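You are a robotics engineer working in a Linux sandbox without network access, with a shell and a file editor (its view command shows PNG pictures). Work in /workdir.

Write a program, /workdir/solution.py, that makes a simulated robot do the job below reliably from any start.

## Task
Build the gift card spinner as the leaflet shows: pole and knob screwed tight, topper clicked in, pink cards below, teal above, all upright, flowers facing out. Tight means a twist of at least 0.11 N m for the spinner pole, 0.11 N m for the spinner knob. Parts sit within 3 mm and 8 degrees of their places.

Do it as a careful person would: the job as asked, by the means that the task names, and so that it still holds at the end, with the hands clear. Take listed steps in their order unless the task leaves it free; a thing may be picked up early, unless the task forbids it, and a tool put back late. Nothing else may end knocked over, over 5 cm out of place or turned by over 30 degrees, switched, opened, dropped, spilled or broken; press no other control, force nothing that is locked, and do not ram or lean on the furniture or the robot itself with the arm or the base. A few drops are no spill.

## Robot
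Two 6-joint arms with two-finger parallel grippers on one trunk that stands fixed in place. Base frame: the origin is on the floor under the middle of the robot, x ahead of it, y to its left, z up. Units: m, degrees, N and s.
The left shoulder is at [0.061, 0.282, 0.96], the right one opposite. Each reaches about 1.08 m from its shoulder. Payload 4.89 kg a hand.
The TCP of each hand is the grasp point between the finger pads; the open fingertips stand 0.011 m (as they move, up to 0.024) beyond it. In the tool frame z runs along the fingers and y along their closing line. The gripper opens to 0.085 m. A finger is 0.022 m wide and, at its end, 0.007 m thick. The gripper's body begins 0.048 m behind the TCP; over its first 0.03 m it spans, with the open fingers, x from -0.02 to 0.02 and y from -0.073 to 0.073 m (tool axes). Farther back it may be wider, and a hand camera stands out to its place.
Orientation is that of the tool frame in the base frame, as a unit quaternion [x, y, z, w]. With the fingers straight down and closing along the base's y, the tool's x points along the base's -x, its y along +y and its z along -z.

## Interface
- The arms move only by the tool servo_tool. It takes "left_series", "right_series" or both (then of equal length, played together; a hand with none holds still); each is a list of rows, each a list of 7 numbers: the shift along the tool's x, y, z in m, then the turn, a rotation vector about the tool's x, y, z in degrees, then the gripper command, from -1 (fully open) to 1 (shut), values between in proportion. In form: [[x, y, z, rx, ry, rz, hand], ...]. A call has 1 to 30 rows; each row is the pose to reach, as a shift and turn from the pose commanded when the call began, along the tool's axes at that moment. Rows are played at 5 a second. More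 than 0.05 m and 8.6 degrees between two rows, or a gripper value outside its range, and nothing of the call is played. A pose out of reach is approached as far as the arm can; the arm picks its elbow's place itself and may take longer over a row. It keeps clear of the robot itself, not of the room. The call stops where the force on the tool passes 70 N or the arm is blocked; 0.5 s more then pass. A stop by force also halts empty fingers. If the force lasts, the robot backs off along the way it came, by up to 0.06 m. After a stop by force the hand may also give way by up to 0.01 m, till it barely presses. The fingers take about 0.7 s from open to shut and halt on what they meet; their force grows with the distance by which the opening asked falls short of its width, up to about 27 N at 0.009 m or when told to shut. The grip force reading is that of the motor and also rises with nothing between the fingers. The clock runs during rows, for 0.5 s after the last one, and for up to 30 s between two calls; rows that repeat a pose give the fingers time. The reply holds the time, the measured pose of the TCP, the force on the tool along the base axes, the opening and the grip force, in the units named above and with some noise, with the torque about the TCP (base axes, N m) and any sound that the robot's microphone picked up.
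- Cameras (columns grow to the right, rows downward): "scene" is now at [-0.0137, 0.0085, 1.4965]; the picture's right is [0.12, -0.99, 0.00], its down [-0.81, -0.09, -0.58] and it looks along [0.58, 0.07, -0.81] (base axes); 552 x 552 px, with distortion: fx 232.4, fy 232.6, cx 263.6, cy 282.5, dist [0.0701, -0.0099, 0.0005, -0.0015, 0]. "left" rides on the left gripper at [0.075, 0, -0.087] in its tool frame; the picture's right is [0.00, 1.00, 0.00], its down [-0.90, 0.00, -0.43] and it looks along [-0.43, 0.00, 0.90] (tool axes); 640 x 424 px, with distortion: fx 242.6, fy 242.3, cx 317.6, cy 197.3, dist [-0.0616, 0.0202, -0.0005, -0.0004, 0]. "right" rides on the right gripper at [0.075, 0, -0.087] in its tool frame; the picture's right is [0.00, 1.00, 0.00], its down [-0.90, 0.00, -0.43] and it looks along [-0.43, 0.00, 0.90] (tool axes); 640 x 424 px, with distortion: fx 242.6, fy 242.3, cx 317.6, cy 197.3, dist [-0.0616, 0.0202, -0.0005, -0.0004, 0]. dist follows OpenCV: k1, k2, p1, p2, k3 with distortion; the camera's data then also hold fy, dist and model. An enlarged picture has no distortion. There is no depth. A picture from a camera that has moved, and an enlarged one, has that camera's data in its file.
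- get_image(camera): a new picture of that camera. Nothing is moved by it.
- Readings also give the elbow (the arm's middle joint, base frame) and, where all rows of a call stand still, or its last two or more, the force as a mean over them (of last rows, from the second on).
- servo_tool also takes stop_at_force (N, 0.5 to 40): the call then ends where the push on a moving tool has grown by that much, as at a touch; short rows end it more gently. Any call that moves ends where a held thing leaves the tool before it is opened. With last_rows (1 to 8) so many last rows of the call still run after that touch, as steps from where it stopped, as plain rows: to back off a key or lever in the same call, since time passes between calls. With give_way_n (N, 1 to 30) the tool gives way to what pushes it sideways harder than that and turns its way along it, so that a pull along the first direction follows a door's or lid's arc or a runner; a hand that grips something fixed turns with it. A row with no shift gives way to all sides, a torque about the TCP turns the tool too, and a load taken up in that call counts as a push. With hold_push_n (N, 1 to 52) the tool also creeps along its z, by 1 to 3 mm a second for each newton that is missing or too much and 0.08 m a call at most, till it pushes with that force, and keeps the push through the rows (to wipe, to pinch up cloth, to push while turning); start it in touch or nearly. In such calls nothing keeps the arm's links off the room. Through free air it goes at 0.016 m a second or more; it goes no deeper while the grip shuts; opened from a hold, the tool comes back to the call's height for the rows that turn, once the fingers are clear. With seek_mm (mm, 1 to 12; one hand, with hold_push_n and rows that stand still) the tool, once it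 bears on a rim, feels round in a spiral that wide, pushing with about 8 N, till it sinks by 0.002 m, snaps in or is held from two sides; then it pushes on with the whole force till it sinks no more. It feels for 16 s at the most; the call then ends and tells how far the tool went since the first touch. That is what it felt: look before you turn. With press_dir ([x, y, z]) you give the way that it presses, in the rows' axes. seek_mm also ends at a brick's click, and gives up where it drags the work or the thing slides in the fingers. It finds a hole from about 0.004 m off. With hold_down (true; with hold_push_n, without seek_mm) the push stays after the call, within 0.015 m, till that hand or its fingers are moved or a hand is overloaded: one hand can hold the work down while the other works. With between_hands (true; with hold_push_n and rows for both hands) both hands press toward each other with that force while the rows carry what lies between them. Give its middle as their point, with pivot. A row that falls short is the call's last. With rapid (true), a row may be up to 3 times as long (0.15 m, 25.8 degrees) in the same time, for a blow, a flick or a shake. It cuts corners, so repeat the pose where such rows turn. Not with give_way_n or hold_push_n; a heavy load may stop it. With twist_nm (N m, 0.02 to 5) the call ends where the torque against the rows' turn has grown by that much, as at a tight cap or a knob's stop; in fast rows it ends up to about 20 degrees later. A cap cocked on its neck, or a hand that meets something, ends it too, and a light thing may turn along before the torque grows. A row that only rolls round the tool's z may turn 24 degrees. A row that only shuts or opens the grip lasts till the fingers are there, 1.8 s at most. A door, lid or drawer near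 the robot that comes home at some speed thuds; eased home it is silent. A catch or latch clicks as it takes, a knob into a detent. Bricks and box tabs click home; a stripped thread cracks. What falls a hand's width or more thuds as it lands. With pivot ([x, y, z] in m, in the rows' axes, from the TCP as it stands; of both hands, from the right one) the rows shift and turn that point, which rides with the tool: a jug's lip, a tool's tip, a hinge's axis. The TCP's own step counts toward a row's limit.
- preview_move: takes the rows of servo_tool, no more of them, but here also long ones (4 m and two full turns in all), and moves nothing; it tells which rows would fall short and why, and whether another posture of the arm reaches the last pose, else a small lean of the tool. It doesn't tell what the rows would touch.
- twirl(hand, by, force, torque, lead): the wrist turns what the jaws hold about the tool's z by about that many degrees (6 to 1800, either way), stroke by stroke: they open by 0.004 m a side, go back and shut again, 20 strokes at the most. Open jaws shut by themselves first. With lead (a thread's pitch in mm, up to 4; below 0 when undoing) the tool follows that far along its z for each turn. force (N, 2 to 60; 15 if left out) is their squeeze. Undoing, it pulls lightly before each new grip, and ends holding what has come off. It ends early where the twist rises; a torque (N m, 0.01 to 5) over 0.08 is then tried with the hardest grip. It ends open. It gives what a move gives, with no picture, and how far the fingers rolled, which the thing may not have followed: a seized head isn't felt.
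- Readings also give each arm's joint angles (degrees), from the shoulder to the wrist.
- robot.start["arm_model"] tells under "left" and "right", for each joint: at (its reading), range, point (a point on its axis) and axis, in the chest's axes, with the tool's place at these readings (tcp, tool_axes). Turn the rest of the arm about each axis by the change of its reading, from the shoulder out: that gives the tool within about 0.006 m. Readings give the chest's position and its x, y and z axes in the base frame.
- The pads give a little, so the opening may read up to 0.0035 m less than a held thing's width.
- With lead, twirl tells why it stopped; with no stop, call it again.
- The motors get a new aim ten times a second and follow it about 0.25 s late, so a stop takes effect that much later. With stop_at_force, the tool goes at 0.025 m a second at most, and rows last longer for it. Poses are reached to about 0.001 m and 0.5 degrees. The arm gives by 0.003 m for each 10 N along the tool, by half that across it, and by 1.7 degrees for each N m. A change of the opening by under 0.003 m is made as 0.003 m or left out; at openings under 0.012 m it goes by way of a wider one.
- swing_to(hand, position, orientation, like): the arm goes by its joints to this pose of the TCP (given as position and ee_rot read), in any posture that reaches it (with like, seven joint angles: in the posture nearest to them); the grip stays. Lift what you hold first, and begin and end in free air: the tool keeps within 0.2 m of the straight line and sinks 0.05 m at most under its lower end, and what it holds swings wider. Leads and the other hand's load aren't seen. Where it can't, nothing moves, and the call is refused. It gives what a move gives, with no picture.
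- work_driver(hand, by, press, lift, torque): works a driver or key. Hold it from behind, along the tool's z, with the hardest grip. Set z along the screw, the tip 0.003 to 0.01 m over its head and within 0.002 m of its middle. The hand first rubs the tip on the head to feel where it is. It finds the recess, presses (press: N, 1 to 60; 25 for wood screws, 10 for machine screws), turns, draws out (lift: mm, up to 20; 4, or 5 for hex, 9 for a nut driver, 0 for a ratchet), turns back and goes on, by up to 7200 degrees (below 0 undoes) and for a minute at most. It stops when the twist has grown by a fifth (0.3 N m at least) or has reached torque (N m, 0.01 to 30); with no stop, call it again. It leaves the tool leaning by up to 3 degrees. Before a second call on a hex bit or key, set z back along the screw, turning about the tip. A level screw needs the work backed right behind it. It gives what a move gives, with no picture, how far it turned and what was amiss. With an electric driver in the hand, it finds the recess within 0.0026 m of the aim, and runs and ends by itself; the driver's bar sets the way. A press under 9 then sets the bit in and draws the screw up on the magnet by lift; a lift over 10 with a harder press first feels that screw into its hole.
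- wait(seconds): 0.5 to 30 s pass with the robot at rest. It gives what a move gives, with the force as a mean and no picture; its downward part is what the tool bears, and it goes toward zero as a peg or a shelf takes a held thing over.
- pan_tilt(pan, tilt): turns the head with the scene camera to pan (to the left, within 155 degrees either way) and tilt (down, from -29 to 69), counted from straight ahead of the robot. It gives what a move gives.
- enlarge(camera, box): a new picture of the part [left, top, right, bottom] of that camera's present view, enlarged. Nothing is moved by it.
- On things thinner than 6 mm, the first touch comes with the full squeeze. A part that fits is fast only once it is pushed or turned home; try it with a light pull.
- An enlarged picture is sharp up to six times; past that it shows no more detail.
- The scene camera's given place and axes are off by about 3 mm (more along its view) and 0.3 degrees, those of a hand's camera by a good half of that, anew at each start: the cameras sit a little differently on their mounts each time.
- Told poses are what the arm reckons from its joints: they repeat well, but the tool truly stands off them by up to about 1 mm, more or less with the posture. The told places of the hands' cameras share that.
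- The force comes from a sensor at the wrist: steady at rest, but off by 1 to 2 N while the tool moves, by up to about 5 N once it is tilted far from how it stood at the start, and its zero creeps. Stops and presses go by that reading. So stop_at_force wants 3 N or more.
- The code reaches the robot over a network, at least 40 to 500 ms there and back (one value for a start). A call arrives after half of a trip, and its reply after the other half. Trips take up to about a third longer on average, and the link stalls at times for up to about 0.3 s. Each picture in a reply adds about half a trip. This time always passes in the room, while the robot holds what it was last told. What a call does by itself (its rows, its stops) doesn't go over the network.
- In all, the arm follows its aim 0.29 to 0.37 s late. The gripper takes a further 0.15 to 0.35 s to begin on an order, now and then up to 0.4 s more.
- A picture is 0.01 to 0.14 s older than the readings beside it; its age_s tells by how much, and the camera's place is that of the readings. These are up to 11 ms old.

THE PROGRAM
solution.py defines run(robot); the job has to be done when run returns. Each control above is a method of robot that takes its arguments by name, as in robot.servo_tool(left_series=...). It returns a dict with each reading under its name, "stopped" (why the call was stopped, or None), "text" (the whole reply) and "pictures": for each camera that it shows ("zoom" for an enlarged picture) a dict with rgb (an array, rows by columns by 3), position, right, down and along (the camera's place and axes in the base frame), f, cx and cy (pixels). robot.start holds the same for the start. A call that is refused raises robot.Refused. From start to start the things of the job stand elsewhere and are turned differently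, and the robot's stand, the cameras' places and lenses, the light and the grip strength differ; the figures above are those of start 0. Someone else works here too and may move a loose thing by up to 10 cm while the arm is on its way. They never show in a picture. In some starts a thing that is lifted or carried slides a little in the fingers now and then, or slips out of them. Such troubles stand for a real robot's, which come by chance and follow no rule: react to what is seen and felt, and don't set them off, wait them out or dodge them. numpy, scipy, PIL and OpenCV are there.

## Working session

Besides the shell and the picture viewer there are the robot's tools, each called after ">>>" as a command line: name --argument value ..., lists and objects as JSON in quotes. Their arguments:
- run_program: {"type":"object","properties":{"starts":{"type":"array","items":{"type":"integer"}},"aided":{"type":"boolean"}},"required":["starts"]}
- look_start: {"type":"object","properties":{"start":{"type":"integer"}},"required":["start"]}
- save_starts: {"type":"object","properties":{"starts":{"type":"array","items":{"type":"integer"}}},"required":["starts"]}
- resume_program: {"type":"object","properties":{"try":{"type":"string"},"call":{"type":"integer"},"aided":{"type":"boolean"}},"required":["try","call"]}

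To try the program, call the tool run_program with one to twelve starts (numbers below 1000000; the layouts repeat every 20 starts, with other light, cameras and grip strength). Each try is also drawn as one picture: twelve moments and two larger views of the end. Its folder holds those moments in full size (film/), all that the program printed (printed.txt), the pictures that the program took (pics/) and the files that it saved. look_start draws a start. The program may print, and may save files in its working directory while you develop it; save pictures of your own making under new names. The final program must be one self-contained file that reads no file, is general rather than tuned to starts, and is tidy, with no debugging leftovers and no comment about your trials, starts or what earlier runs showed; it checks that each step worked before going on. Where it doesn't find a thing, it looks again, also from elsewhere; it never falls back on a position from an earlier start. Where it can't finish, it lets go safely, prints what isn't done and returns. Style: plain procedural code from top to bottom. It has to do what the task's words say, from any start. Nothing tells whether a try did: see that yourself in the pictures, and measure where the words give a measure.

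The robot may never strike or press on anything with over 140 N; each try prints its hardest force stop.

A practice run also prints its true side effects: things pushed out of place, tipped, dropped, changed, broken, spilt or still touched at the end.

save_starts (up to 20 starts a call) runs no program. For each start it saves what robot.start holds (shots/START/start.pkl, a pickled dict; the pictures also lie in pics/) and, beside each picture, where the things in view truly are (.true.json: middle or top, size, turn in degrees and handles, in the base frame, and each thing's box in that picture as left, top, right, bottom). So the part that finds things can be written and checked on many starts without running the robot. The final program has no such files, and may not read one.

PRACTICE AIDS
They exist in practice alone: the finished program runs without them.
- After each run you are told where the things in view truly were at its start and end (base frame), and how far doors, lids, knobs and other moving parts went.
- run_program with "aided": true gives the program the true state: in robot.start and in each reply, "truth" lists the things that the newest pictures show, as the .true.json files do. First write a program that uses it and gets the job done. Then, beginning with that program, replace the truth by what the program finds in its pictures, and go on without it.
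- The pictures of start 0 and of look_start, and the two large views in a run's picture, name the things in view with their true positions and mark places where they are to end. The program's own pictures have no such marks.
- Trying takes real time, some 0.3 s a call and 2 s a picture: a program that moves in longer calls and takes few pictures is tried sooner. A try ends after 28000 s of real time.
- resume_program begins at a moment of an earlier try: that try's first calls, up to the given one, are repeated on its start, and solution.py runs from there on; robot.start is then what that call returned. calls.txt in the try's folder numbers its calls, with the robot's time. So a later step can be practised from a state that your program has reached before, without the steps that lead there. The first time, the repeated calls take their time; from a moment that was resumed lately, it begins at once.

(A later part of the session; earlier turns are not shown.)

```bash
cd /workdir && cat src/a_head.py src/b_models.py src/c_aview.py src/c_fit.py
```

```text
"""Builds the gift card spinner: ring, carousel, pole, pink cards, carousel, knob, teal cards, topper.

Every part is a small 3-D model whose edges are fitted to the hand cameras' pictures, on the table,
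in the fingers and on the spinner. Moves are checked against the arms' reach and against all things
seen. Lengths are in m, angles in degrees, poses are 4 x 4 matrices in the base frame.
"""
import functools
import itertools

import cv2
import numpy as np
from scipy import ndimage
from scipy.spatial import ConvexHull, cKDTree
from scipy.spatial.transform import Rotation
from scipy.special import expit

TABLE = 0.74
HANDS = {"left": 1, "right": -1}
X, Y, Z = np.eye(3)
WIDE = 0.085

# What the program knows: the robot, its last reading, the things and obstacles seen, and each hand's state.
STATE = {}


class Trouble(Exception):
    """A step did not work; the text says what was seen or felt."""


# ---------------------------------------------------------------- poses

def turn(axis, angle):
    return cv2.Rodrigues(np.radians(angle) * np.asarray(axis, float))[0]


def frame(position=(0, 0, 0), axes=np.eye(3)):
    pose = np.eye(4)
    pose[:3, :3], pose[:3, 3] = axes, position
    return pose


def apply(pose, points):
    return np.asarray(points) @ pose[:3, :3].T + pose[:3, 3]


def inverse(pose):
    return np.linalg.inv(pose)


def wrap(angle, period=360):
    return (angle + period / 2) % period - period / 2


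def heading(direction):
    return np.degrees(np.arctan2(direction[1], direction[0]))


def elevation(direction):
    return np.degrees(np.arctan2(direction[2], np.hypot(direction[0], direction[1])))


def apart(a, b):
    return np.hypot(a[0] - b[0], a[1] - b[1])


def tool_pose(position, yaw=0, pitch=0):
    """The jaws close level; with pitch above 0 the fingers lean away from the camera's side."""
    return frame(position, turn(Z, yaw) @ turn(Y, 180 - pitch))


def tool_angles(pose):
    yaw = wrap(heading(pose[:3, 1]) - 90)
    return yaw, np.degrees(np.arctan2(pose[:3, 2] @ turn(Z, yaw) @ X, -pose[2, 2]))


# ---------------------------------------------------------------- models of the things

# The materials, and how much a step in brightness counts at their outlines beside a step in colour.
COLOURS = {"grey": 0.6, "white": 0.5, "black": 0.6, "pink": 0.3, "teal": 0.3, "brown": 0.12, "pale": 1.0}
# Pale wood is much like the table, so its edges count less.
PALE = list(COLOURS).index("pale")


def edge_samples(start, end, face_a, face_b, coarsest, colour):
    """Points along an edge, with its direction, the normals of its two faces, the length that each stands for, and
    the size of the coarsest pixels that show it where it is not on the outline."""
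    length = np.linalg.norm(end - start)
    count = max(1, round(length / 0.0025))
    return [[*(start + (end - start) * share), *(end - start) / length, *face_a, *face_b, coarsest, length / count,
             list(COLOURS).index(colour)] for share in (np.arange(count) + 0.5) / count]


def line(face, corners, coarsest=1.0):
    """A line that shows on a face, such as the rim of a hole."""
    return [sample for start, end in itertools.pairwise(np.array(corners))
            for sample in edge_samples(start, end, face, face, coarsest, "grey")]


def hoop(radius, height, face=Z):
    return line(face, circle(radius, height)[np.arange(-1, 24)])


def convex(colour, corners):
    hull = ConvexHull(corners)
    normals, samples = hull.equations[:, :3], []
    for i, (triangle, neighbours) in enumerate(zip(hull.simplices, hull.neighbors)):
        for k, j in enumerate(neighbours):
            if j > i and normals[i] @ normals[j] < 0.9999:
                start, end = hull.points[np.delete(triangle, k)]
                samples += edge_samples(start, end, normals[i], normals[j], normals[i] @ normals[j] < 0.5, colour)
    return {"planes": np.unique(hull.equations.round(7), axis=0), "corners": hull.points[hull.vertices],
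            "samples": samples, "colour": colour}


def circle(radius, height, count=24):
    angles = np.linspace(0, 2 * np.pi, count, endpoint=False)
    radius *= 3 / (2 + np.cos(angles[1] / 2))
    return np.c_[radius * np.cos(angles), radius * np.sin(angles), np.full(count, height)]


def rod(colour, radius, low, high, bevel_low=0.0, bevel_high=0.0):
    rings = {(radius - bevel_low, low), (radius, low + bevel_low), (radius, high - bevel_high),
             (radius - bevel_high, high)}
    return convex(colour, np.vstack([circle(*ring, 64 if radius > 0.05 else 24) for ring in sorted(rings)]))


def slab(colour, depth, width, low, high, pose=np.eye(4), flare=0.0):
    return convex(colour, apply(pose, [(i * (depth + more) / 2, j * (width + more) / 2, z) for i in (-1, 1)
                                       for j in (-1, 1) for z, more in ((low, 0), (high, flare))]))


def model(pieces, period=360, lines=(), probe_step=0.007):
    """The period is the turn about its z after which the thing has the same shape; 0 if it is round.
    Its edges serve to fit it to pictures; its probes and planes serve to measure gaps."""
    samples = np.vstack([piece["samples"] for piece in pieces] + list(lines))
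    points, solids = samples[:, :3], [piece["planes"] for piece in pieces]
    probes = np.vstack([points[np.unique(np.floor(points / probe_step), axis=0, return_index=True)[1]]]
                       + [piece["corners"][::1 + len(piece["corners"]) // 24] for piece in pieces])
    low, high = points.min(0), points.max(0)
    return {"points": points, "along": samples[:, 3:6], "face_a": samples[:, 6:9], "face_b": samples[:, 9:12],
            "coarsest": samples[:, 12], "length": samples[:, 13], "colour": samples[:, 14].astype(int),
            "pieces": pieces, "solids": solids, "planes": np.vstack(solids), "probes": probes,
            "starts": np.cumsum([0] + [len(planes) for planes in solids[:-1]]), "period": period,
            "middle": (low + high) / 2, "radius": np.linalg.norm(points - (low + high) / 2, axis=1).max()}


def joined(shapes, poses):
    """The edges and solids of several shapes, each at its pose, as one shape."""
    pairs = list(zip(shapes, poses))
    whole = {key: np.concatenate([shape[key] for shape in shapes]) for key in ("coarsest", "length", "colour")}
    for key in ("along", "face_a", "face_b"):
        whole[key] = np.vstack([shape[key] @ pose[:3, :3].T for shape, pose in pairs])
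    whole["points"] = np.vstack([apply(pose, shape["points"]) for shape, pose in pairs])
    whole["solids"] = [planes @ inverse(pose) for shape, pose in pairs for planes in shape["solids"]]
    return {**whole, "middle": apply(poses[0], shapes[0]["middle"])}


def distances(shape, pose, points):
    """How far the points are outside a shape, at least; below 0 inside."""
    heights = apply(inverse(pose), points) @ shape["planes"][:, :3].T + shape["planes"][:, 3]
    return np.maximum.reduceat(heights, shape["starts"], axis=1).min(1)


def gap(shape_a, pose_a, shape_b, pose_b):
    rough = (np.linalg.norm(apply(pose_a, shape_a["middle"]) - apply(pose_b, shape_b["middle"]))
             - shape_a["radius"] - shape_b["radius"])
    if rough > 0.03:
        return rough
    return min(distances(shape_a, pose_a, apply(pose_b, shape_b["probes"])).min(),
               distances(shape_b, pose_b, apply(pose_a, shape_a["probes"])).min())


def flower():
    """The lines of the flower on a card's face."""
    petal = np.array([(0, 3.4, 8.5), (0, 3.7, 12), (0, 2.8, 15.5), (0, 1.3, 17.8), (0, 0, 18.5)]) / 1000
    shapes = [petal * [1, side, 1] @ turn(X, angle) for angle in range(0, 360, 45) for side in (1, -1)]
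    heart = circle(0.0045, 0, 12)[np.arange(-1, 12), ::-1]
    return [line(X, corners + [0.003, 0, 0.051], 0.0005) for corners in shapes + [heart]]


def lettering():
    """The lines of the "$4" and, finer, of the words on the topper's two faces."""
    price = [[(5.9, 37), (8.8, 37), (8.8, 23.9), (6.3, 23.9), (6.3, 34.5), (2.4, 28.5), (10.5, 28.5), (10.5, 26.6),
              (0.3, 26.6), (0.3, 28.5), (5.9, 37)],
             [(-0.7, 33.6), (-1.7, 35.9), (-5.4, 37), (-8.9, 36), (-10, 33.4), (-9, 30.9), (-6, 29.7)],
             [(-4.8, 31.6), (-1.4, 30.3), (-0.3, 27.8), (-1.4, 25.3), (-5.4, 24.2), (-9.2, 25.3), (-10.4, 27.8)]]
    bow = np.array([(1.5, 48.55), (0, 48.8), (-1.85, 48.1), (-2.7, 46), (-1.85, 43.9), (0, 43.25), (1.5, 43.55)])
    words = [bow - [21.1, 0], bow - [1.1, 0], bow[1:-1] * [-1, 1] + [15.75, 0], [(-15.35, 48.7), (-6.4, 48.7)],
             [(1.85, 43.35), (3.85, 48.7), (5.15, 48.7), (7.1, 43.35)],
             [(23.7, 47.5), (23, 48.5), (21.6, 48.8), (20, 48.4), (19.45, 47.3), (20.1, 46.1)],
             [(23.2, 46.1), (23.9, 44.9), (23.2, 43.7), (21.6, 43.25), (20, 43.6), (19.2, 44.7)]]
    words += [[(y, 43.35), (y, 48)] for y in (-17.55, -16.42, -15.35, -9.25, -8.1, 7.9, 9.0, 13.6, 14.75)]
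    return [line(side * X, [(0.00275 * side, y * side / 1000, z / 1000) for y, z in stroke], coarsest)
            for strokes, coarsest in ((price, 0.0007), (words, 0.0003)) for stroke in strokes for side in (1, -1)]


NO_EDGES = {"samples": np.zeros((0, 15))}
POCKETS = [frame(axes=turn(Z, 90 * i)) @ frame([0.0517, 0, 0]) for i in range(4)]
MODELS = {
    "foot": model([rod("brown", 0.0735, 0.005, 0.016, 0, 0.002), rod("grey", 0.005, 0.016, 0.0625),
                   rod("grey", 0.004, 0.0625, 0.075, 0, 0.0014)], 0, [hoop(0.0027, 0.075)]),
    "carousel": model([rod("black", 0.012, 0, 0.034), slab("black", 0.0138, 0.091, 0, 0.004),
                       slab("black", 0.091, 0.0138, 0, 0.004)]
                      + [slab("black", 0.0124, 0.063, 0, 0.0253, pocket, 0.0013) for pocket in POCKETS], 90,
                      [hoop(0.00525, 0.033), hoop(0.00625, 0.034)]),
    "pink": model([slab("pink", 0.0053, 0.0551, 0.0003, 0.076)], 180, flower()),
    "teal": model([slab("teal", 0.0053, 0.0551, 0.0003, 0.076)], 180, flower()),
    "topper": model([slab("white", 0.0055, 0.0551, 0.0195, 0.0549), rod("pale", 0.007, 0.0143, 0.02),
                     rod("pale", 0.0028, 0.0005, 0.0143, 0.0017)], 180, lettering()),
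    "ring": model([rod("white", 0.015, 0, 0.012, 0.0006, 0.0006)], 0,
                  [hoop(0.00525, 0.011), hoop(0.00625, 0.012), hoop(0.0147, 0.0117)]),
    "pole": model([rod("pale", 0.0124, 0, 0.08), rod("grey", 0.005, 0.08, 0.1145),
                   rod("grey", 0.004, 0.1145, 0.127, 0, 0.0014)], 0, [hoop(0.0027, 0.127)]),
    "block": model([slab("brown", 0.044, 0.044, 0, 0.022)], 90),
    "knob": model([rod("brown", 0.0138, 0, 0.036, 0.0006, 0.0006)], 0),
}
FLOWER = model([slab("pink", 0.0053, 0.0551, 0.0003, 0.076) | NO_EDGES], lines=flower())
SLOT = model([slab("pale", 0.046, 0.08, -0.008, 0), slab("pale", 0.014, 0.065, 0, 0.016)])
CARDS = ("pink", "teal")
COUNTS = {"foot": 1, "carousel": 2, "pink": 4, "teal": 4, "topper": 1, "ring": 1, "pole": 1, "knob": 1, "block": 1}

# The ways in which a thing can rest, the likeliest first: its turn about its y, the height of its origin over the
# table, the turn about the vertical after which it looks the same, and the colour and height of the section by which
# it is searched for.
STANCES = {
    "foot": [(0, 0, 0, "brown", 0.012)],
    "carousel": [(0, 0, 90, "black", 0.02), (90, 0.0585, 360, "black", 0.11)],
    "pink": [(0, 0.008, 180, "pink", 0.077), (90, 0.003, 180, "pink", 0.003), (0, 0, 180, "pink", 0.069)],
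    "teal": [(0, 0.008, 180, "teal", 0.077), (90, 0.003, 180, "teal", 0.003), (0, 0, 180, "teal", 0.069)],
    "topper": [(96, 0.0085, 360, "white", 0.005)],
    "ring": [(0, 0, 0, "white", 0.008), (90, 0.015, 180, "white", 0.015)],
    "pole": [(0, 0, 0, "pale", 0.04), (90, 0.0125, 360, "pale", 0.0125), (90, 0.0125, 360, "grey", 0.0125)],
    "block": [(0, 0, 90, "brown", 0.015)],
    "knob": [(90, 0.014, 180, "brown", 0.014), (0, 0, 0, "brown", 0.02), (180, 0.036, 0, "brown", 0.02)],
}


# The edges of the wide open finger pads that the hand's camera sees, in the tool frame.
PAD_LINES = [(X, [(11, 43.55, -26), (11, 43.55, 7), (11, 48.55, 7), (11, 48.55, -26)]),
             (X, [(11, 52.1, -27), (11, 52.1, -6)]), (-Y, [(-7, 42.5, 11.4), (6, 42.5, 11.4)]),
             (-Y, [(10.4, 42.5, 6), (10.4, 42.5, -25.9), (-11.35, 42.5, -25.9), (-11.35, 42.5, 7)])]
PADS = model([slab("black", 0.04, 0.076, -0.085, -0.048) | NO_EDGES],
             lines=[line(face * mirror, np.array(corners) * mirror / 1000)
                    for face, corners in PAD_LINES for mirror in ([1, 1, 1], [1, -1, 1])])


def finger_tip(opening):
    """How far the fingertips stand beyond the TCP."""
    return np.sqrt(0.05715 ** 2 - (opening / 2 - 0.005) ** 2) - 0.0328


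@functools.cache
def hand_model(millimetres):
    """The gripper at an opening, in the tool frame. The last two pieces, neck and camera, are never in view."""
    inner, tip = millimetres / 2000, finger_tip(millimetres / 1000)
    pad = [(inner, tip - 0.04), (inner + 0.018, tip - 0.04), (inner + 0.0075, tip), (inner, tip)]
    links = [(0.004, -0.08), (0.06, -0.08), (max(0.062, inner + 0.031), -0.055), (inner + 0.022, tip - 0.034),
             (inner + 0.007, tip - 0.034)]
    palm = [(x * half, y * 0.038, z) for half, z in ((0.02, -0.085), (0.02, -0.06), (0.004, -0.048))
            for x in (-1, 1) for y in (-1, 1)]
    pieces = [convex("black", [(x, side * y, z) for y, z in section for x in (-half, half)])
              for section, half in ((pad, 0.011), (links, 0.02)) for side in (1, -1)] + [convex("black", palm)]
    camera = frame([0.075, 0, -0.087], turn(Y, -25.6))
    neck = slab("black", 0.08, 0.09, -0.22, -0.078)
    return model(pieces + [neck, slab("black", 0.048, 0.048, -0.03, 0.003, camera)], probe_step=0.05)


# ---------------------------------------------------------------- pictures

def colour_maps(image):
    """How much each pixel looks like each material. The image is divided by the table's colour."""
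    logs = np.log(cv2.GaussianBlur(image, (0, 0), 0.8) + 0.03)
    light, red, blue = logs.mean(2), logs[..., 0] - logs[..., 1], logs[..., 2] - logs[..., 1]
    grey = expit((blue - 0.15) / 0.03) * expit((red + 0.45) / 0.04) * expit((-0.02 - red) / 0.03)
    bright = 0.6 * expit((light - 0.25) / 0.08) + 0.4 * expit((light + 0.35) / 0.08)
    pale = expit((0.1 - np.abs(red)) / 0.03) * expit((0.18 - np.abs(blue + 0.03)) / 0.03)
    return {"grey": grey, "white": grey * bright, "black": grey * expit(-(light + 0.1) / 0.1),
            "pink": expit(red / 0.03) * expit((blue - 0.3) / 0.04), "teal": expit((-0.5 - red) / 0.05),
            "brown": expit((red - 0.06) / 0.02) * expit((0.22 - blue) / 0.03),
            "pale": pale, "paler than the table": pale * expit((light - 0.1) / 0.15)}


def make_view(picture, tool, mount, hand_solids, table_colour):
    rgb, camera = picture["rgb"].astype(np.float32), tool @ mount
    view = {"f": picture["f"], "centre": np.array([picture["cx"], picture["cy"]]), "pose": camera,
            "into": inverse(camera), "tool": tool, "hand": (hand_solids, tool), "image": rgb}
    columns, rows = np.meshgrid(np.arange(0, rgb.shape[1] + 4, 4), np.arange(0, rgb.shape[0] + 4, 4))
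    rays = np.c_[(np.c_[columns.ravel(), rows.ravel()] - view["centre"]) / view["f"], np.ones(rows.size)]
    covered = hidden(apply(view["pose"], rays), view["pose"][:3, 3], *view["hand"]).reshape(rows.shape)
    view["past fingers"] = np.float32(~ndimage.binary_dilation(covered))
    if table_colour is None:
        pixels = project(view, np.concatenate(np.meshgrid(np.linspace(0.65, 0.95), np.linspace(-0.3, 0.3), TABLE), 2))
        table_colour = np.median(lookup(rgb, pixels)[on_show(view, pixels)], axis=0)
    view.update(table_colour=table_colour, image=rgb / table_colour)
    view["colours"] = colour_maps(view["image"])
    return view


# ---------------------------------------------------------------- fitting models to pictures

def project(view, points):
    local = apply(view["into"], points)
    return local[..., :2] * (view["f"] / np.maximum(local[..., 2:], 0.01)) + view["centre"]


def lookup(image, pixels):
    """The image's values at pixels, given as rows by columns by (u, v)."""
    return cv2.remap(image, pixels.astype(np.float32), None, cv2.INTER_LINEAR, borderMode=cv2.BORDER_REPLICATE)


def in_picture(view, pixels, border=3):
    return np.all((pixels > border) & (pixels < np.array(view["image"].shape[1::-1]) - 1 - border), axis=-1)


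def on_show(view, pixels):
    return in_picture(view, pixels) & (lookup(view["past fingers"], pixels / 4) > 0.99)


def hidden(points, eye, solids, pose=np.eye(4), behind=False):
    """Which points have one of the solids before them (or, with behind, anywhere on their line of sight)."""
    back = inverse(pose)
    eye = apply(back, eye)
    rays = apply(back, points) - eye
    result = np.zeros(len(rays), bool)
    limit = 9 if behind else 1 - 0.0015 / np.linalg.norm(rays, axis=1)
    for planes in solids:
        rates = planes[:, :3] @ rays.T + 1e-12
        shares = -(planes @ [*eye, 1] + 0.0001)[:, None] / rates
        enter = np.where(rates < 0, shares, 0).max(0)
        result |= (enter < np.where(rates > 0, shares, 9).min(0)) & (enter < limit)
    return result


def outline(shape, pose, view, others=()):
    """The model's edges that the view can show: points, directions, outward normals, lengths, on the rim or not."""
    eye = apply(inverse(pose), view["pose"][:3, 3])
    sight = eye - shape["points"]
    sight /= np.linalg.norm(sight, axis=1)[:, None]
    facing_a, facing_b = np.sum(shape["face_a"] * sight, 1), np.sum(shape["face_b"] * sight, 1)
    contour = (facing_a > 0) != (facing_b > 0)
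    pixel = np.linalg.norm(eye - shape["middle"]) / view["f"]
    keep = np.flatnonzero(contour | (shape["coarsest"] > pixel) & (facing_a > 0.1) & (facing_b > 0.1))
    keep = keep[~hidden(shape["points"][keep], eye, shape["solids"])]
    points = apply(pose, shape["points"][keep])
    seen = in_picture(view, project(view, points))
    for solids, place in (view["hand"], *others):
        if seen.any():
            seen[seen] = ~hidden(points[seen], view["pose"][:3, 3], solids, place)
    keep, points = keep[seen], points[seen]
    out = np.cross(shape["along"][keep], sight[keep])
    foreshortening = np.linalg.norm(out, axis=1) + 1e-9
    out *= (np.sign(np.sum(out * (shape["face_a"] + shape["face_b"])[keep], 1) + 1e-9) / foreshortening)[:, None]
    rim = contour[keep] & ~hidden(shape["points"][keep] + 0.0015 * out, eye, shape["solids"], behind=True)
    return {"points": points, "along": shape["along"][keep] @ pose[:3, :3].T, "out": out @ pose[:3, :3].T,
            "length": shape["length"][keep] * foreshortening, "rim": rim, "colour": shape["colour"][keep]}


def edge_profiles(edges, view, offsets):
    """How much the picture looks like each edge, at each offset along the edge's normal."""
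    across = edges["points"][:, None] + offsets[:, None] * edges["out"][:, None]
    pixels = [project(view, across + slide * edges["along"][:, None] * edges["length"][:, None, None])
              for slide in (0, -0.4, -0.2, 0.2, 0.4)]
    colours = sum(lookup(view["image"], p) for p in pixels) / len(pixels)
    light = colours.mean(2)
    light_weight = np.where(edges["rim"], np.array(list(COLOURS.values()))[edges["colour"]], 1)
    colours -= ((1 - light_weight[:, None]) * light)[..., None]
    pixel = np.linalg.norm(edges["points"].mean(0) - view["pose"][:3, 3]) / view["f"]
    step = offsets[1] - offsets[0]
    width = max(1.2 * pixel, 0.0003, 0.8 * step) / step
    slope = np.linalg.norm(ndimage.gaussian_filter1d(colours, width, axis=1, order=1), axis=2) * width
    level = 0.25 + ndimage.gaussian_filter1d(light, 3 * width, axis=1)
    strength = slope / (slope + level * (0.01 + 0.02 * light_weight[:, None]))
    strength *= (slope / (ndimage.maximum_filter1d(slope, 2 * int(2 * width) + 1, axis=1) + 1e-6)) ** 3
    likeness = sum(lookup(view["colours"][colour], pixels[0]) * (edges["colour"] == i)[:, None]
                   for i, colour in enumerate(COLOURS) if i in edges["colour"])
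    gap = int(max(2.5 * pixel, 0.001) / step + 1)
    inside, outside = (ndimage.shift(likeness, (0, way * gap), order=0, mode="nearest") for way in (1, -1))
    return strength * np.where(edges["rim"][:, None], 0.3 + 0.7 * inside * (1 - 0.5 * outside), 0.6)


def moved(pose, middle, motion):
    """The pose after a shift (motion[:3]) and a turn about the middle (motion[3:], in radians)."""
    axes = cv2.Rodrigues(np.array(motion[3:]))[0]
    return frame(middle + motion[:3] - axes @ middle, axes) @ pose


def shift(direction, span):
    return np.r_[span * np.asarray(direction), 0, 0, 0]


def twist(axis, span):
    return np.r_[0, 0, 0, np.radians(span) * np.asarray(axis)]


def solve_edges(profiles, offsets, rates, weights, amounts, widths):
    """The amounts of motion that bring the edges onto the nearest peaks in their profiles."""
    before, level, after = profiles[:, :-2], profiles[:, 1:-1], profiles[:, 2:]
    rows, columns = np.nonzero((level > before) & (level >= after) & (level > 0.05))
    before, level, after = before[rows, columns], level[rows, columns], after[rows, columns]
    peaks = offsets[columns + 1] + (offsets[1] - offsets[0]) * (after - before) / (4 * level - 2 * (before + after))
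    for width in widths:
        misses = peaks - rates[rows] @ amounts
        near = level ** 2 * np.exp(-0.5 * (misses / width) ** 2)
        trust = weights[rows] * near ** 2 / (np.bincount(rows, near)[rows] + 1e-9)
        pulls = rates[rows].T * trust
        amounts = amounts + np.linalg.solve(pulls @ rates[rows] + 1e-10 * np.eye(len(amounts)), pulls @ misses)
    return amounts


def fit_round(shape, pose, views, freedoms, others, count):
    """The best few poses within the freedoms at which the model's edges lie on the pictures', each with its mark."""
    middle = apply(pose, shape["middle"])
    parts = [(view, outline(shape, pose, view, others)) for view in views]
    parts = [(view, edges) for view, edges in parts if len(edges["points"]) > 5]
    if not parts:
        return [(pose, 0.0)]
    rates = np.vstack([np.c_[edges["out"], np.cross(edges["points"] - middle, edges["out"])] @ freedoms.T
                       for _, edges in parts])
    weights = np.concatenate([edges["length"] * np.where(edges["colour"] == PALE, 0.4, 1) for _, edges in parts])
    weights /= weights.sum()
    offsets = np.linspace(-1, 1, 81) * (np.linalg.norm(rates, axis=1).max() + 0.002)
    step = offsets[1] - offsets[0]
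    profiles = np.vstack([edge_profiles(edges, view, offsets) for view, edges in parts])

    def mark(table, amounts):
        columns = np.clip(np.rint(amounts @ rates.T / step + 40), 0, 80).astype(int)
        return table[np.arange(len(rates)), columns] @ weights

    ticks = np.linspace(-1, 1, {1: 41, 2: 31, 3: 13, 4: 9, 5: 7, 6: 5}[len(freedoms)])
    trials = np.stack(np.meshgrid(*[ticks] * len(freedoms)), -1)
    blur = max(0.3 * (ticks[1] - ticks[0]) * np.linalg.norm(rates, axis=1).mean(), step)
    marks = mark(ndimage.gaussian_filter1d(profiles, blur / step, axis=1), trials)
    marks *= 1 - 0.03 * np.sum(trials ** 2, -1)
    peaks = marks == ndimage.maximum_filter(marks, 3)
    solutions = [solve_edges(profiles, offsets, rates, weights, trial, np.geomspace(2 * blur, max(step, 0.0003), 10))
                 for trial in trials[peaks][np.argsort(-marks[peaks])[:count]]]
    profiles = ndimage.maximum_filter1d(profiles, 2 * int(0.0004 / step) + 1, axis=1)
    return [(moved(pose, middle, amounts @ freedoms), float(mark(profiles, amounts))) for amounts in solutions]


def fit(shape, pose, views, freedoms, others=(), rounds=3, rivals=1):
    """Moves the model within the freedoms (shifts and twists) onto the pictures. Gives its pose and a mark, 0 to 1."""
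    results = [(pose, 0.0)]
    for i in range(rounds):
        results = [result for pose, _ in results
                   for result in fit_round(shape, pose, views, np.array(freedoms) / 3 ** i, others, 1 if i else rivals)]
        results = sorted(results, key=lambda result: -result[1])[:rivals if i < 2 else 1]
    return results[0]
```

```bash
cd /workdir && cat src/d_search.py src/d_track.py src/e_reach.py
```

```text
# ---------------------------------------------------------------- searching pictures for things

CELL = 0.003
SIGN_MIDDLE = 0.038 * Z
GRID = np.stack(np.meshgrid(np.arange(0.36, 1.25, CELL), np.arange(-0.75, 0.75, CELL), indexing="ij"), -1)


def over_table(places, height):
    """The points at a height over places (x, y) on the table."""
    return np.insert(places, 2, TABLE + height, axis=-1)


def colour_chart(views, colour, height):
    """For each cell of the grid, at a height over the table: how much its views show the colour, and how many do."""
    total, count = np.zeros((2, *GRID.shape[:2]), np.float32)
    for view in views:
        pixels = project(view, over_table(GRID, height))
        seen = on_show(view, pixels)
        total += seen * lookup(view["colours"][colour], pixels)
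        count += seen
    return total / np.maximum(count, 1), count


def pillar_chart(views):
    """For each cell of the grid: how much more the views show upright edges on both sides of a pole that stands there
    than next to it."""
    total, count = np.zeros((2, *GRID.shape[:2]), np.float32)
    for view in views:
        light = cv2.GaussianBlur(view["image"].mean(2), (0, 0), 1.2)
        slope = np.dstack(np.gradient(light)[::-1]) / (light[..., None] + 0.2)
        rays = np.dstack(np.indices(light.shape)[::-1]) - project(view, view["pose"][:3, 3] - Z)
        rays /= np.linalg.norm(rays, axis=2, keepdims=True) + 1e-9
        across, along = np.abs(rays[..., 0] * slope[..., 1] - rays[..., 1] * slope[..., 0]), np.sum(rays * slope, 2)
        edges = cv2.dilate(np.float32(across / (across + 3 * np.abs(along) + 0.015)), np.ones((3, 3)))
        sideways = (GRID - view["pose"][:2, 3]) @ turn(Z, 90)[:2, :2]
        sideways /= np.linalg.norm(sideways, axis=2, keepdims=True) + 1e-9
        pixels = [[project(view, over_table(GRID + offset * sideways, height))
                   for height in np.linspace(0.012, 0.076, 5)] for offset in (-0.0125, 0.0125, -0.021, 0.021)]
        lines = [np.mean([lookup(edges, level) for level in line], axis=0) for line in pixels]
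        seen = np.all([on_show(view, level) for level in pixels[0] + pixels[1]], axis=0)
        pale = lookup(view["colours"]["pale"], project(view, over_table(GRID, 0.05)))
        total += seen * pale * (np.sqrt(lines[0] * lines[1]) - (lines[2] + lines[3]) / 4)
        count += seen
    return 2 * total / (count + 1.5)


def resting(kind, stance, place, yaw):
    """The pose of a thing that rests on the table with its middle over the place."""
    axes = turn(Z, yaw) @ turn(Y, stance[0])
    return frame([*(place[:2] - (axes @ MODELS[kind]["middle"])[:2]), TABLE + stance[1]], axes)


def middle_of(kind, pose):
    return apply(pose, MODELS[kind]["middle"])


def template(kind, stance, yaw):
    """The thing's section less the band round it, each with the weight 1."""
    cells = int(MODELS[kind]["radius"] / CELL) + 6
    ticks = CELL * np.arange(-cells, cells + 1)
    points = np.array([(x, y, TABLE + stance[4]) for x in ticks for y in ticks])
    points = apply(inverse(resting(kind, stance, np.zeros(2), yaw)), points)
    inside = np.any([(points @ piece["planes"][:, :3].T + piece["planes"][:, 3]).max(1) < 0.0005
                     for piece in MODELS[kind]["pieces"] if piece["colour"] == stance[3]], axis=0)
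    steps = ndimage.distance_transform_edt(~inside.reshape(len(ticks), -1))
    band = (steps > 2) & (steps <= 5)
    return np.float32((steps == 0) / inside.sum() - band / band.sum())


def candidates(kind, stance, views, allowed):
    """The poses at which the pictures' colours are most like the thing's section."""
    yaws = np.arange(0, stance[2] or 1, 10)
    if kind == "pole" and stance[0] == 0:
        scores, most = pillar_chart(views)[None], 30
    else:
        colour, most = "paler than the table" if stance[3] == "pale" else stance[3], 2 * COUNTS[kind] + 6
        chart, count = colour_chart(views, colour, stance[4])
        scores = np.array([cv2.filter2D(chart, -1, template(kind, stance, yaw)) for yaw in yaws]) * (count > 0)
    best = scores.max(0) * allowed
    peaks = np.argwhere((best == ndimage.maximum_filter(best, 9)) & (best > 0.12))
    peaks = sorted(map(tuple, peaks), key=lambda cell: -best[cell])[:most]
    return [resting(kind, stance, GRID[cell], yaws[scores[:, cell[0], cell[1]].argmax()]) for cell in peaks]


def spins(kind, pose):
    """Whether the thing, in this pose, looks the same however it is turned about the vertical."""
    return MODELS[kind]["period"] == 0 and abs(pose[2, 2]) > 0.9


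def level_freedoms(kind, pose, reach, swing):
    return [shift(X, reach), shift(Y, reach)] + ([] if spins(kind, pose) else [twist(Z, swing)])


def occluders(things, slots, place):
    """The solids of those things and holders' slots that stand near enough to hide the place."""
    bodies = [(MODELS[thing["kind"]], thing["pose"]) for thing in things] + [(SLOT, slot) for slot in slots]
    return [(shape["solids"], pose) for shape, pose in bodies if apart(pose[:3, 3], place) < 0.16]


def overlap(kind, pose, thing, slack):
    """Whether a thing at this pose would share room with another."""
    return (gap(MODELS[kind], pose, MODELS[thing["kind"]], thing["pose"]) < -slack
            or np.linalg.norm(middle_of(kind, pose) - middle_of(thing["kind"], thing["pose"])) < 0.015)


def solidity(pose, views):
    """1 less the share of a card's place in which a picture shows bare table. Of a standing card, whose foot may be
    in a slot, the upper half counts."""
    heights = np.linspace(0.008 + 0.03 * pose[2, 2], 0.068, 3)
    points, shares = apply(pose, list(itertools.product([0], (-0.022, 0, 0.022), heights))), [0.0]
    for view in views:
        pixels = project(view, points)
        shares.append(np.mean(lookup(view["colours"]["pale"], pixels[None])[0] * in_picture(view, pixels)))
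    return 1 - max(shares)


def nearest_views(views, place):
    showing = [view for view in views if in_picture(view, project(view, place), 10)
               and not hidden(place[None], view["pose"][:3, 3], *view["hand"])[0]]
    return sorted(showing, key=lambda view: apart(view["pose"][:3, 3], place))[:3]


def likelihood(kind, pose):
    """A match counts less at the very edge of the arms' reach, and each time that a close look has refuted it."""
    place = middle_of(kind, pose)
    beyond = min(apart(place, arm_base(hand)) for hand in HANDS) - 0.97
    refuted = sum(kind == other and np.linalg.norm(place - middle_of(kind, there)) < 0.02
                  and abs(pose[:3, 2] @ there[:3, 2]) > 0.97 for other, there in STATE["refuted"])
    return (1 - 4 * max(beyond, 0)) * 0.65 ** refuted


def other_end(kind):
    """The turn that swaps a thing's ends."""
    return frame(2 * MODELS[kind]["middle"][2] * Z, turn(X, 180))


def likenesses(kind, pose):
    """The pose, and for the topper that in which its sign lies the same and its peg points the other way."""
    return [pose] + [moved(pose, apply(pose, SIGN_MIDDLE), twist(Z, 180))] * (kind == "topper")


def search(kind, views, known, allowed):
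    """The matches of a kind of thing that rests on the table, other than the things known and not under the foot."""
    matches = []
    for foot in (thing for thing in known if thing["kind"] == "foot"):
        allowed = allowed & (np.linalg.norm(GRID - foot["pose"][:2, 3], axis=2) > MODELS["foot"]["points"][:, 0].max())
    for rank, stance in enumerate(STANCES[kind]):
        for pose in candidates(kind, stance, views, allowed):
            if (any(overlap(kind, pose, thing, 0.006) for thing in known)
                    or any(gap(MODELS[kind], pose, *board) < -0.003 for board in STATE["boards"])):
                continue
            middle = middle_of(kind, pose)
            near = nearest_views(views, middle)
            for start in likenesses(kind, pose):
                others = occluders(known, [start] * (kind in CARDS and rank == 0), middle)
                pose, mark = fit(MODELS[kind], start, near, level_freedoms(kind, start, 0.008, 12), others, rivals=2)
                mark *= solidity(pose, near) if kind in CARDS else 1
                mark *= (0.8 if STATE["table"] is None else 0.9) ** rank * (1 if len(near) > 1 else 0.8)
                matches.append(match_at(kind, pose, mark))
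    return matches


def match_at(kind, pose, mark, may_cut=()):
    """As the models have no holes, a match may have to cut into some kinds of built parts."""
    return {"kind": kind, "pose": pose, "mark": mark * likelihood(kind, pose), "state": "loose", "may cut": may_cut}


def best_matches(matches, known, count):
    """The best matches that are good enough and share no room with each other or with the things known."""
    found = []
    for match in sorted(matches, key=lambda match: -match["mark"]):
        others = [thing for thing in known + found if thing["state"] != "built" or thing["kind"] not in match["may cut"]]
        if match["mark"] > FOUND and not any(overlap(match["kind"], match["pose"], thing, 0.004) for thing in others):
            found.append(match)
    return found[:count]


def stray_chart(kind, views, points):
    """How much the views show a thing's colour at the points, where no known thing hides them or has that colour.
    Grey counts only against the table, for the floor may be grey too."""
    colour = STANCES[kind][-1][3]
    alike = [colour] + {"grey": ["white", "black"], "white": ["grey"]}.get(colour, [])
    pieces = [(apply(pose, piece["corners"]), piece["colour"])
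              for shape, pose in obstacles() for piece in shape["pieces"]]
    total, count = np.zeros((2, *points.shape[:2]), np.float32)
    for view in views:
        eye, depths = view["pose"][:3, 3], np.full(view["image"].shape[:2], 9, np.float32)
        far = [np.linalg.norm(corners - eye, axis=1).max() for corners, _ in pieces]
        for i in np.argsort(far)[::-1]:
            rim = cv2.convexHull(np.int32(project(view, pieces[i][0])))
            cv2.fillConvexPoly(depths, rim, 0 if pieces[i][1] in alike else far[i])
        pixels, depths = project(view, points), cv2.erode(depths, np.ones((7, 7)))
        seen = on_show(view, pixels) & (np.linalg.norm(points - eye, axis=2) < lookup(depths, pixels))
        if colour == "grey":
            seen &= inset(eye + (points - eye) * (eye[2] - TABLE) / np.maximum(eye[2] - points[..., 2:], 0.01)) > -0.01
        total += seen * lookup(view["colours"][colour], pixels)
        count += seen
    return total / (count + 1)


def stray_place(kind, views):
    """The place on or over the table that shows most of a thing's colour, other than the known things."""
    cells = table_cells(-0.04)
    for board in STATE["boards"]:
        cells = cells[distances(*board, over_table(cells, 0)) > 0.03]
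    points = np.array([over_table(cells, height) for height in np.arange(0.004, 0.24, 0.008)])
    chart, points = stray_chart(kind, views, points).ravel(), points.reshape(-1, 3)
    points, chart = points[chart >= 0.5 * chart.max()], chart[chart >= 0.5 * chart.max()]
    best = np.argsort(-chart)[:500]
    return points[best[np.argmax([chart[near] @ chart[near] ** 3
                                  for near in cKDTree(points).query_ball_point(points[best], 0.015)])]]


def stray_poses(kind, views, place):
    """Poses at any angle round a place at which the thing's colour fills its shape and not the band round it.
    They are the best of many random poses, bettered by ever smaller random steps."""
    shape, rng, ticks = MODELS[kind], np.random.default_rng(0), CELL * np.arange(-40, 41)
    chart = stray_chart(kind, views, place + np.stack(np.meshgrid(ticks, ticks, ticks, indexing="ij"), -1)
                        .reshape(len(ticks), -1, 3)).reshape(3 * [len(ticks)])
    cloud = rng.uniform(shape["points"].min(0) - 0.012, shape["points"].max(0) + 0.012, (20000, 3))
    part = model([piece for piece in shape["pieces"] if piece["colour"] == STANCES[kind][-1][3]])
    outside = distances(part, np.eye(4), cloud)
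    inside, band = cloud[outside < 0][:150], cloud[(outside > 0.004) & (outside < 0.012)][:250]

    def worth(axes, middles):
        points = np.einsum("...ij,kj->i...k", axes, np.vstack([inside, band]) - part["middle"])
        values = ndimage.map_coordinates(chart, (points + np.moveaxis(middles, -1, 0)[..., None]) / CELL + 40, order=1)
        return values[..., :len(inside)].mean(-1) - 0.7 * values[..., len(inside):].mean(-1)

    axes = Rotation.random(4000, rng).as_matrix()
    middles = np.einsum("nij,nj->ni", axes, part["middle"] - rng.choice(inside, 4000))
    best = np.argsort(-worth(axes, middles))[:40]
    axes, middles = axes[best], middles[best]
    for size in np.geomspace(1, 0.1, 30):
        steps = size * rng.normal(size=(20, 40, 6)) * np.linspace(0, 1, 20)[:, None, None]
        axes = Rotation.from_rotvec(0.4 * steps[..., 3:].reshape(-1, 3)).as_matrix().reshape(20, 40, 3, 3) @ axes
        middles = middles + 0.012 * steps[..., :3]
        best = worth(axes, middles).argmax(0), np.arange(40)
        axes, middles = axes[best], middles[best]
    best = np.argsort(-worth(axes, middles))[:8]
    return [frame(place + middles[i] - axes[i] @ part["middle"], axes[i]) for i in best]


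def search_strays(kind, views, place):
    """The matches of a thing near a place where it may lean on others or lie on them."""
    shape, others, matches = MODELS[kind], occluders(STATE["things"], STATE["slots"], place), []
    for pose in stray_poses(kind, views, place):
        freedoms = [shift(axis, 0.005) for axis in (X, Y, Z)] + [twist(axis, 8) for axis in pose[:3, :3].T]
        pose, mark = fit(shape, pose, views, freedoms[:6 if shape["period"] else 5], others, rounds=4, rivals=2)
        if pose[2, 2] < 0 and kind in ("ring", "knob", *CARDS):
            pose = pose @ other_end(kind)
        if not shape["period"]:
            pose = frame(pose[:3, 3], turn(Z, heading(pose[:3, 2])) @ turn(Y, 90 - elevation(pose[:3, 2])))
        if height_over_table(shape, pose) > -0.003:
            matches.append(match_at(kind, pose, 0.85 * mark, ("foot", "pole") if kind in ("ring", "carousel") else ()))
    return matches


def find_boards(views):
    """Large light things at the back, such as the leaflet on its easel, as solids that lean away from the robot."""
    light = colour_chart(views, "grey", 0)[0] - colour_chart(views, "black", 0)[0]
    patches, count = ndimage.label(ndimage.binary_opening((light > 0.4) & (GRID[..., 0] > 0.7), iterations=3))
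    boards = []
    for i in range(count):
        points = GRID[patches == i + 1]
        if len(points) * CELL ** 2 > 0.005:
            rim = cv2.approxPolyDP(cv2.convexHull(np.float32(points)), 0.005, True)[:, 0]
            corners = [(x + lean, y, z) for x, y in rim for lean, z in ((0, TABLE), (0.05, TABLE + 0.28))]
            boards.append((model([convex("white", corners)], probe_step=0.02), np.eye(4)))
    return boards


# ---------------------------------------------------------------- keeping track of things

# The marks above which a thing counts as found in a survey, as seen in a close picture, and as plain to see.
FOUND, SEEN, PLAIN = 0.22, 0.3, 0.48


def among(thing, things):
    return any(thing is other for other in things)


def things_that_are(state, *kinds):
    """The things that are "loose", "held" or "built" in, of these kinds or of any."""
    return [thing for thing in STATE["things"] if thing["state"] == state and thing["kind"] in (kinds or COUNTS)]


def spinner_parts():
    """What is built, from the foot up."""
    return sorted(things_that_are("built"), key=lambda thing: thing["pose"][2, 3])


def tier_of(carousel):
    return [carousel] + [card for card in things_that_are("built", *CARDS) if card["host"] is carousel]


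def in_holder(thing):
    return thing["kind"] in CARDS and np.allclose(thing["pose"][2, 2:], [1, TABLE + STANCES["pink"][0][1]], atol=1e-4)


def note_slot(card):
    """Notes that a holder has a slot where the card stands."""
    STATE["slots"] = [slot for slot in STATE["slots"] if apart(slot[:3, 3], card["pose"][:3, 3]) > 0.035]
    STATE["slots"].append(card["pose"])


def measure(things, views, freedoms, least=SEEN):
    """Fits the things, as one body, to the pictures. Gives the mark, and moves them if it is over the least."""
    pose = things[0]["pose"]
    shape = joined([MODELS[thing["kind"]] for thing in things], [inverse(pose) @ thing["pose"] for thing in things])
    others = occluders([thing for thing in STATE["things"] if not among(thing, things)], STATE["slots"], pose[:3, 3])
    found, mark = fit(shape, pose, views, freedoms, others, rounds=4, rivals=2 * len(freedoms) - 1)
    if mark > least:
        for thing in things:
            thing["pose"] = found @ inverse(pose) @ thing["pose"]
    return mark


def seam_strengths(pose, view):
    """How plainly the knob shows its seam where it is to be, 20 mm from the threaded end, and 20 mm from the other."""
    facing = heading(apply(inverse(pose), view["pose"][:3, 3]))
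    heights = np.linspace(0.012, 0.024, 81)
    points = [[turn(Z, facing + angle) @ [0.0138, 0, height] for height in heights] for angle in range(-50, 51, 2)]
    light = lookup(view["image"], project(view, apply(pose, points))).mean(2)
    line = np.abs(ndimage.uniform_filter1d(light - ndimage.median_filter(light, (1, 13)), 7, axis=0)).mean(0)
    return [line[np.abs(heights - height) < 0.0013].max() for height in (0.02, 0.016)]


def card_way_round(card, view):
    """The card's pose, with its faces or its ends swapped if need be. It is "checked" once its flower has been seen,
    for its plain back doesn't tell which end is up."""
    pose = card["pose"]
    before = apply(inverse(pose), view["pose"][:3, 3])[0]
    if card.get("checked") or abs(before) < 0.03:
        return pose
    front, back = (pose, pose @ frame(axes=turn(Z, 180)))[::int(np.sign(before))]
    ends = [front, front @ other_end(card["kind"])]
    freedoms = [shift(pose[:3, 1], 0.002), shift(pose[:3, 2], 0.004)]
    marks = [fit(FLOWER, end, [view], freedoms, rounds=2)[1] for end in ends]
    card["checked"] = max(marks) > 0.4
    return ends[np.argmax(marks)] if card["checked"] else back


def right_way_round(thing, view):
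    """The thing's pose, turned round if a close picture shows that its ends or faces were mistaken."""
    kind, pose = thing["kind"], thing["pose"]
    if kind == "knob":
        here, there = seam_strengths(pose, view)
        return pose @ other_end(kind) if there > here else pose
    if kind in CARDS:
        return card_way_round(thing, view)
    if kind == "topper" and pose[2, 2] < 0.9:
        fits = [fit(MODELS[kind], start, [view], level_freedoms(kind, pose, 0.008, 8))
                for start in likenesses(kind, pose)]
        return fits[1][0] if fits[1][1] > fits[0][1] else pose
    return pose


# ---------------------------------------------------------------- reach and clearance

MOST_STRETCH, MOST_ROLL, ROOM = 0.811, 171, 0.02


def arm_base(hand):
    return np.array([0.06, 0.42 * HANDS[hand], 0.96])


def arm_shape(hand, tool):
    """For a pose of the tool: points along the forearm and wrist, the arm's stretch, and the wrist's roll."""
    side, wrist = HANDS[hand], tool[:3, 3] - 0.242 * tool[:3, 2]
    swing = np.degrees(np.arcsin(0.131 / max(apart(wrist, arm_base(hand)), 0.14)))
    across = turn(Z, heading(wrist - arm_base(hand)) + side * swing) @ Y
    link = np.cross(tool[:3, 2], across)
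    link /= np.linalg.norm(link)
    shoulder, knuckle = arm_base(hand) - 0.131 * side * across, wrist - 0.1 * link
    stretch = np.linalg.norm(knuckle - shoulder)
    chord, share = (knuckle - shoulder) / stretch, (0.425 ** 2 - 0.392 ** 2 + stretch ** 2) / (2 * stretch)
    elbow = shoulder + share * chord + np.sqrt(max(0.425 ** 2 - share ** 2, 0)) * np.cross(chord, across)
    offset = 0.124 * side * across
    points = np.vstack([np.linspace(elbow, knuckle, 9) + offset, knuckle + offset / 2, knuckle, wrist])
    return points, stretch, np.degrees(np.arctan2(link @ tool[:3, 1], -link @ tool[:3, 0]))


def reaches(hand, tool, spare=0.0):
    _, stretch, roll = arm_shape(hand, tool)
    return 0.2 < stretch < MOST_STRETCH - spare and abs(roll) < MOST_ROLL - 600 * spare


def within_reach(hand, tool, spare=0.005):
    """The pose, drawn toward the arm's base as far as it has to be."""
    tool = tool.copy()
    for _ in range(60):
        if arm_shape(hand, tool)[1] > MOST_STRETCH - spare:
            tool[:3, 3] -= turn(Z, heading(tool[:3, 3] - arm_base(hand))) @ (0.005 * X)
    return tool


def obstacles(but=()):
    return (STATE["boards"] + [(SLOT, slot) for slot in STATE["slots"]]
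            + [(MODELS[thing["kind"]], thing["pose"]) for thing in STATE["things"]
               if thing["state"] != "held" and not among(thing, but)])


def clearance(hand, tool, opening, around, load=None):
    """The least gap between the obstacles and the arm, the hand and its load (a shape and its pose in the tool)."""
    arm = arm_shape(hand, tool)[0]
    bodies = [(hand_model(round(opening * 1000)), tool)] + ([(load[0], tool @ load[1])] if load else [])
    gaps = [arm[:, 2].min() - 0.058 - TABLE]
    for shape, pose in around:
        gaps += [gap(*body, shape, pose) for body in bodies]
        if np.linalg.norm(arm - apply(pose, shape["middle"]), axis=1).min() < shape["radius"] + 0.09:
            gaps.append(distances(shape, pose, arm).min() - 0.052)
    return min(gaps)


def height_over_table(shape, pose):
    return apply(pose, shape["probes"])[:, 2].min() - TABLE


def between(hand, start, end, step=0.045, swing=8.0):
    """Poses from one to another that set out and arrive gently; the wrist turns the way that its range allows."""
    yaws = [tool_angles(pose)[0] for pose in (start, end)]
    roll = arm_shape(hand, start)[2] - arm_shape(hand, end)[2]
    yaw = roll + wrap(yaws[1] - yaws[0] - roll)
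    rest = Rotation.from_matrix(start[:3, :3].T @ turn(Z, -yaw) @ end[:3, :3]).as_rotvec()
    way = end[:3, 3] - start[:3, 3]
    rows = max(np.linalg.norm(way) / step, (abs(yaw) + np.degrees(np.linalg.norm(rest))) / swing)
    count = int(1.3 * rows) + 1
    shares = np.arange(1, count + 1) / count
    shares -= 0.29 * np.sin(2 * np.pi * shares) / (2 * np.pi)
    return [frame(start[:3, 3] + share * way, turn(Z, share * yaw) @ start[:3, :3] @ cv2.Rodrigues(share * rest)[0])
            for share in shares]


def route(hand, start, goal, opening, load):
    """Poses that lead to the goal: straight if there is room, else up, across as low as there is room, and down.
    On the way across the fingers point straight down if they have to."""
    around, shape = obstacles(), hand_model(round(opening * 1000))

    def free(stops, margin, floor=0.04):
        return all(arm_shape(hand, pose)[1] < MOST_STRETCH + 0.003
                   and clearance(hand, pose, opening, around, load) > margin
                   and min(height_over_table(shape, pose), height_over_table(load[0], pose @ load[1]) if load else 1)
                   > floor for leg in itertools.pairwise(stops) for pose in between(hand, *leg, 0.02, 10))

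    if free([start, goal], ROOM):
        return between(hand, start, goal)
    margins = [min(most, 0.6 * clearance(hand, pose, opening, around, load) - 0.002)
               for pose, most in ((start, 0.001), (goal, ROOM))]
    for height in np.arange(max(start[2, 3], goal[2, 3]), 1.25, 0.015):
        up, down = (within_reach(hand, frame([*pose[:2, 3], height], pose[:3, :3]), 0.002) for pose in (start, goal))
        upright = [within_reach(hand, tool_pose(pose[:3, 3], tool_angles(pose)[0]), 0.002) for pose in (up, down)]
        for across in ([up, down], [up, *upright, down]):
            if free(across, ROOM) and free([start, up], margins[0], -1) and free([down, goal], margins[1], -1):
                return (between(hand, start, up, 0.03) + [up]
                        + [pose for leg in itertools.pairwise(across) for pose in between(hand, *leg)]
                        + [down] + between(hand, down, goal, 0.025))
    STATE[hand]["dead ends"].append(goal)
    raise Trouble(f"the {hand} hand finds no free way")
```

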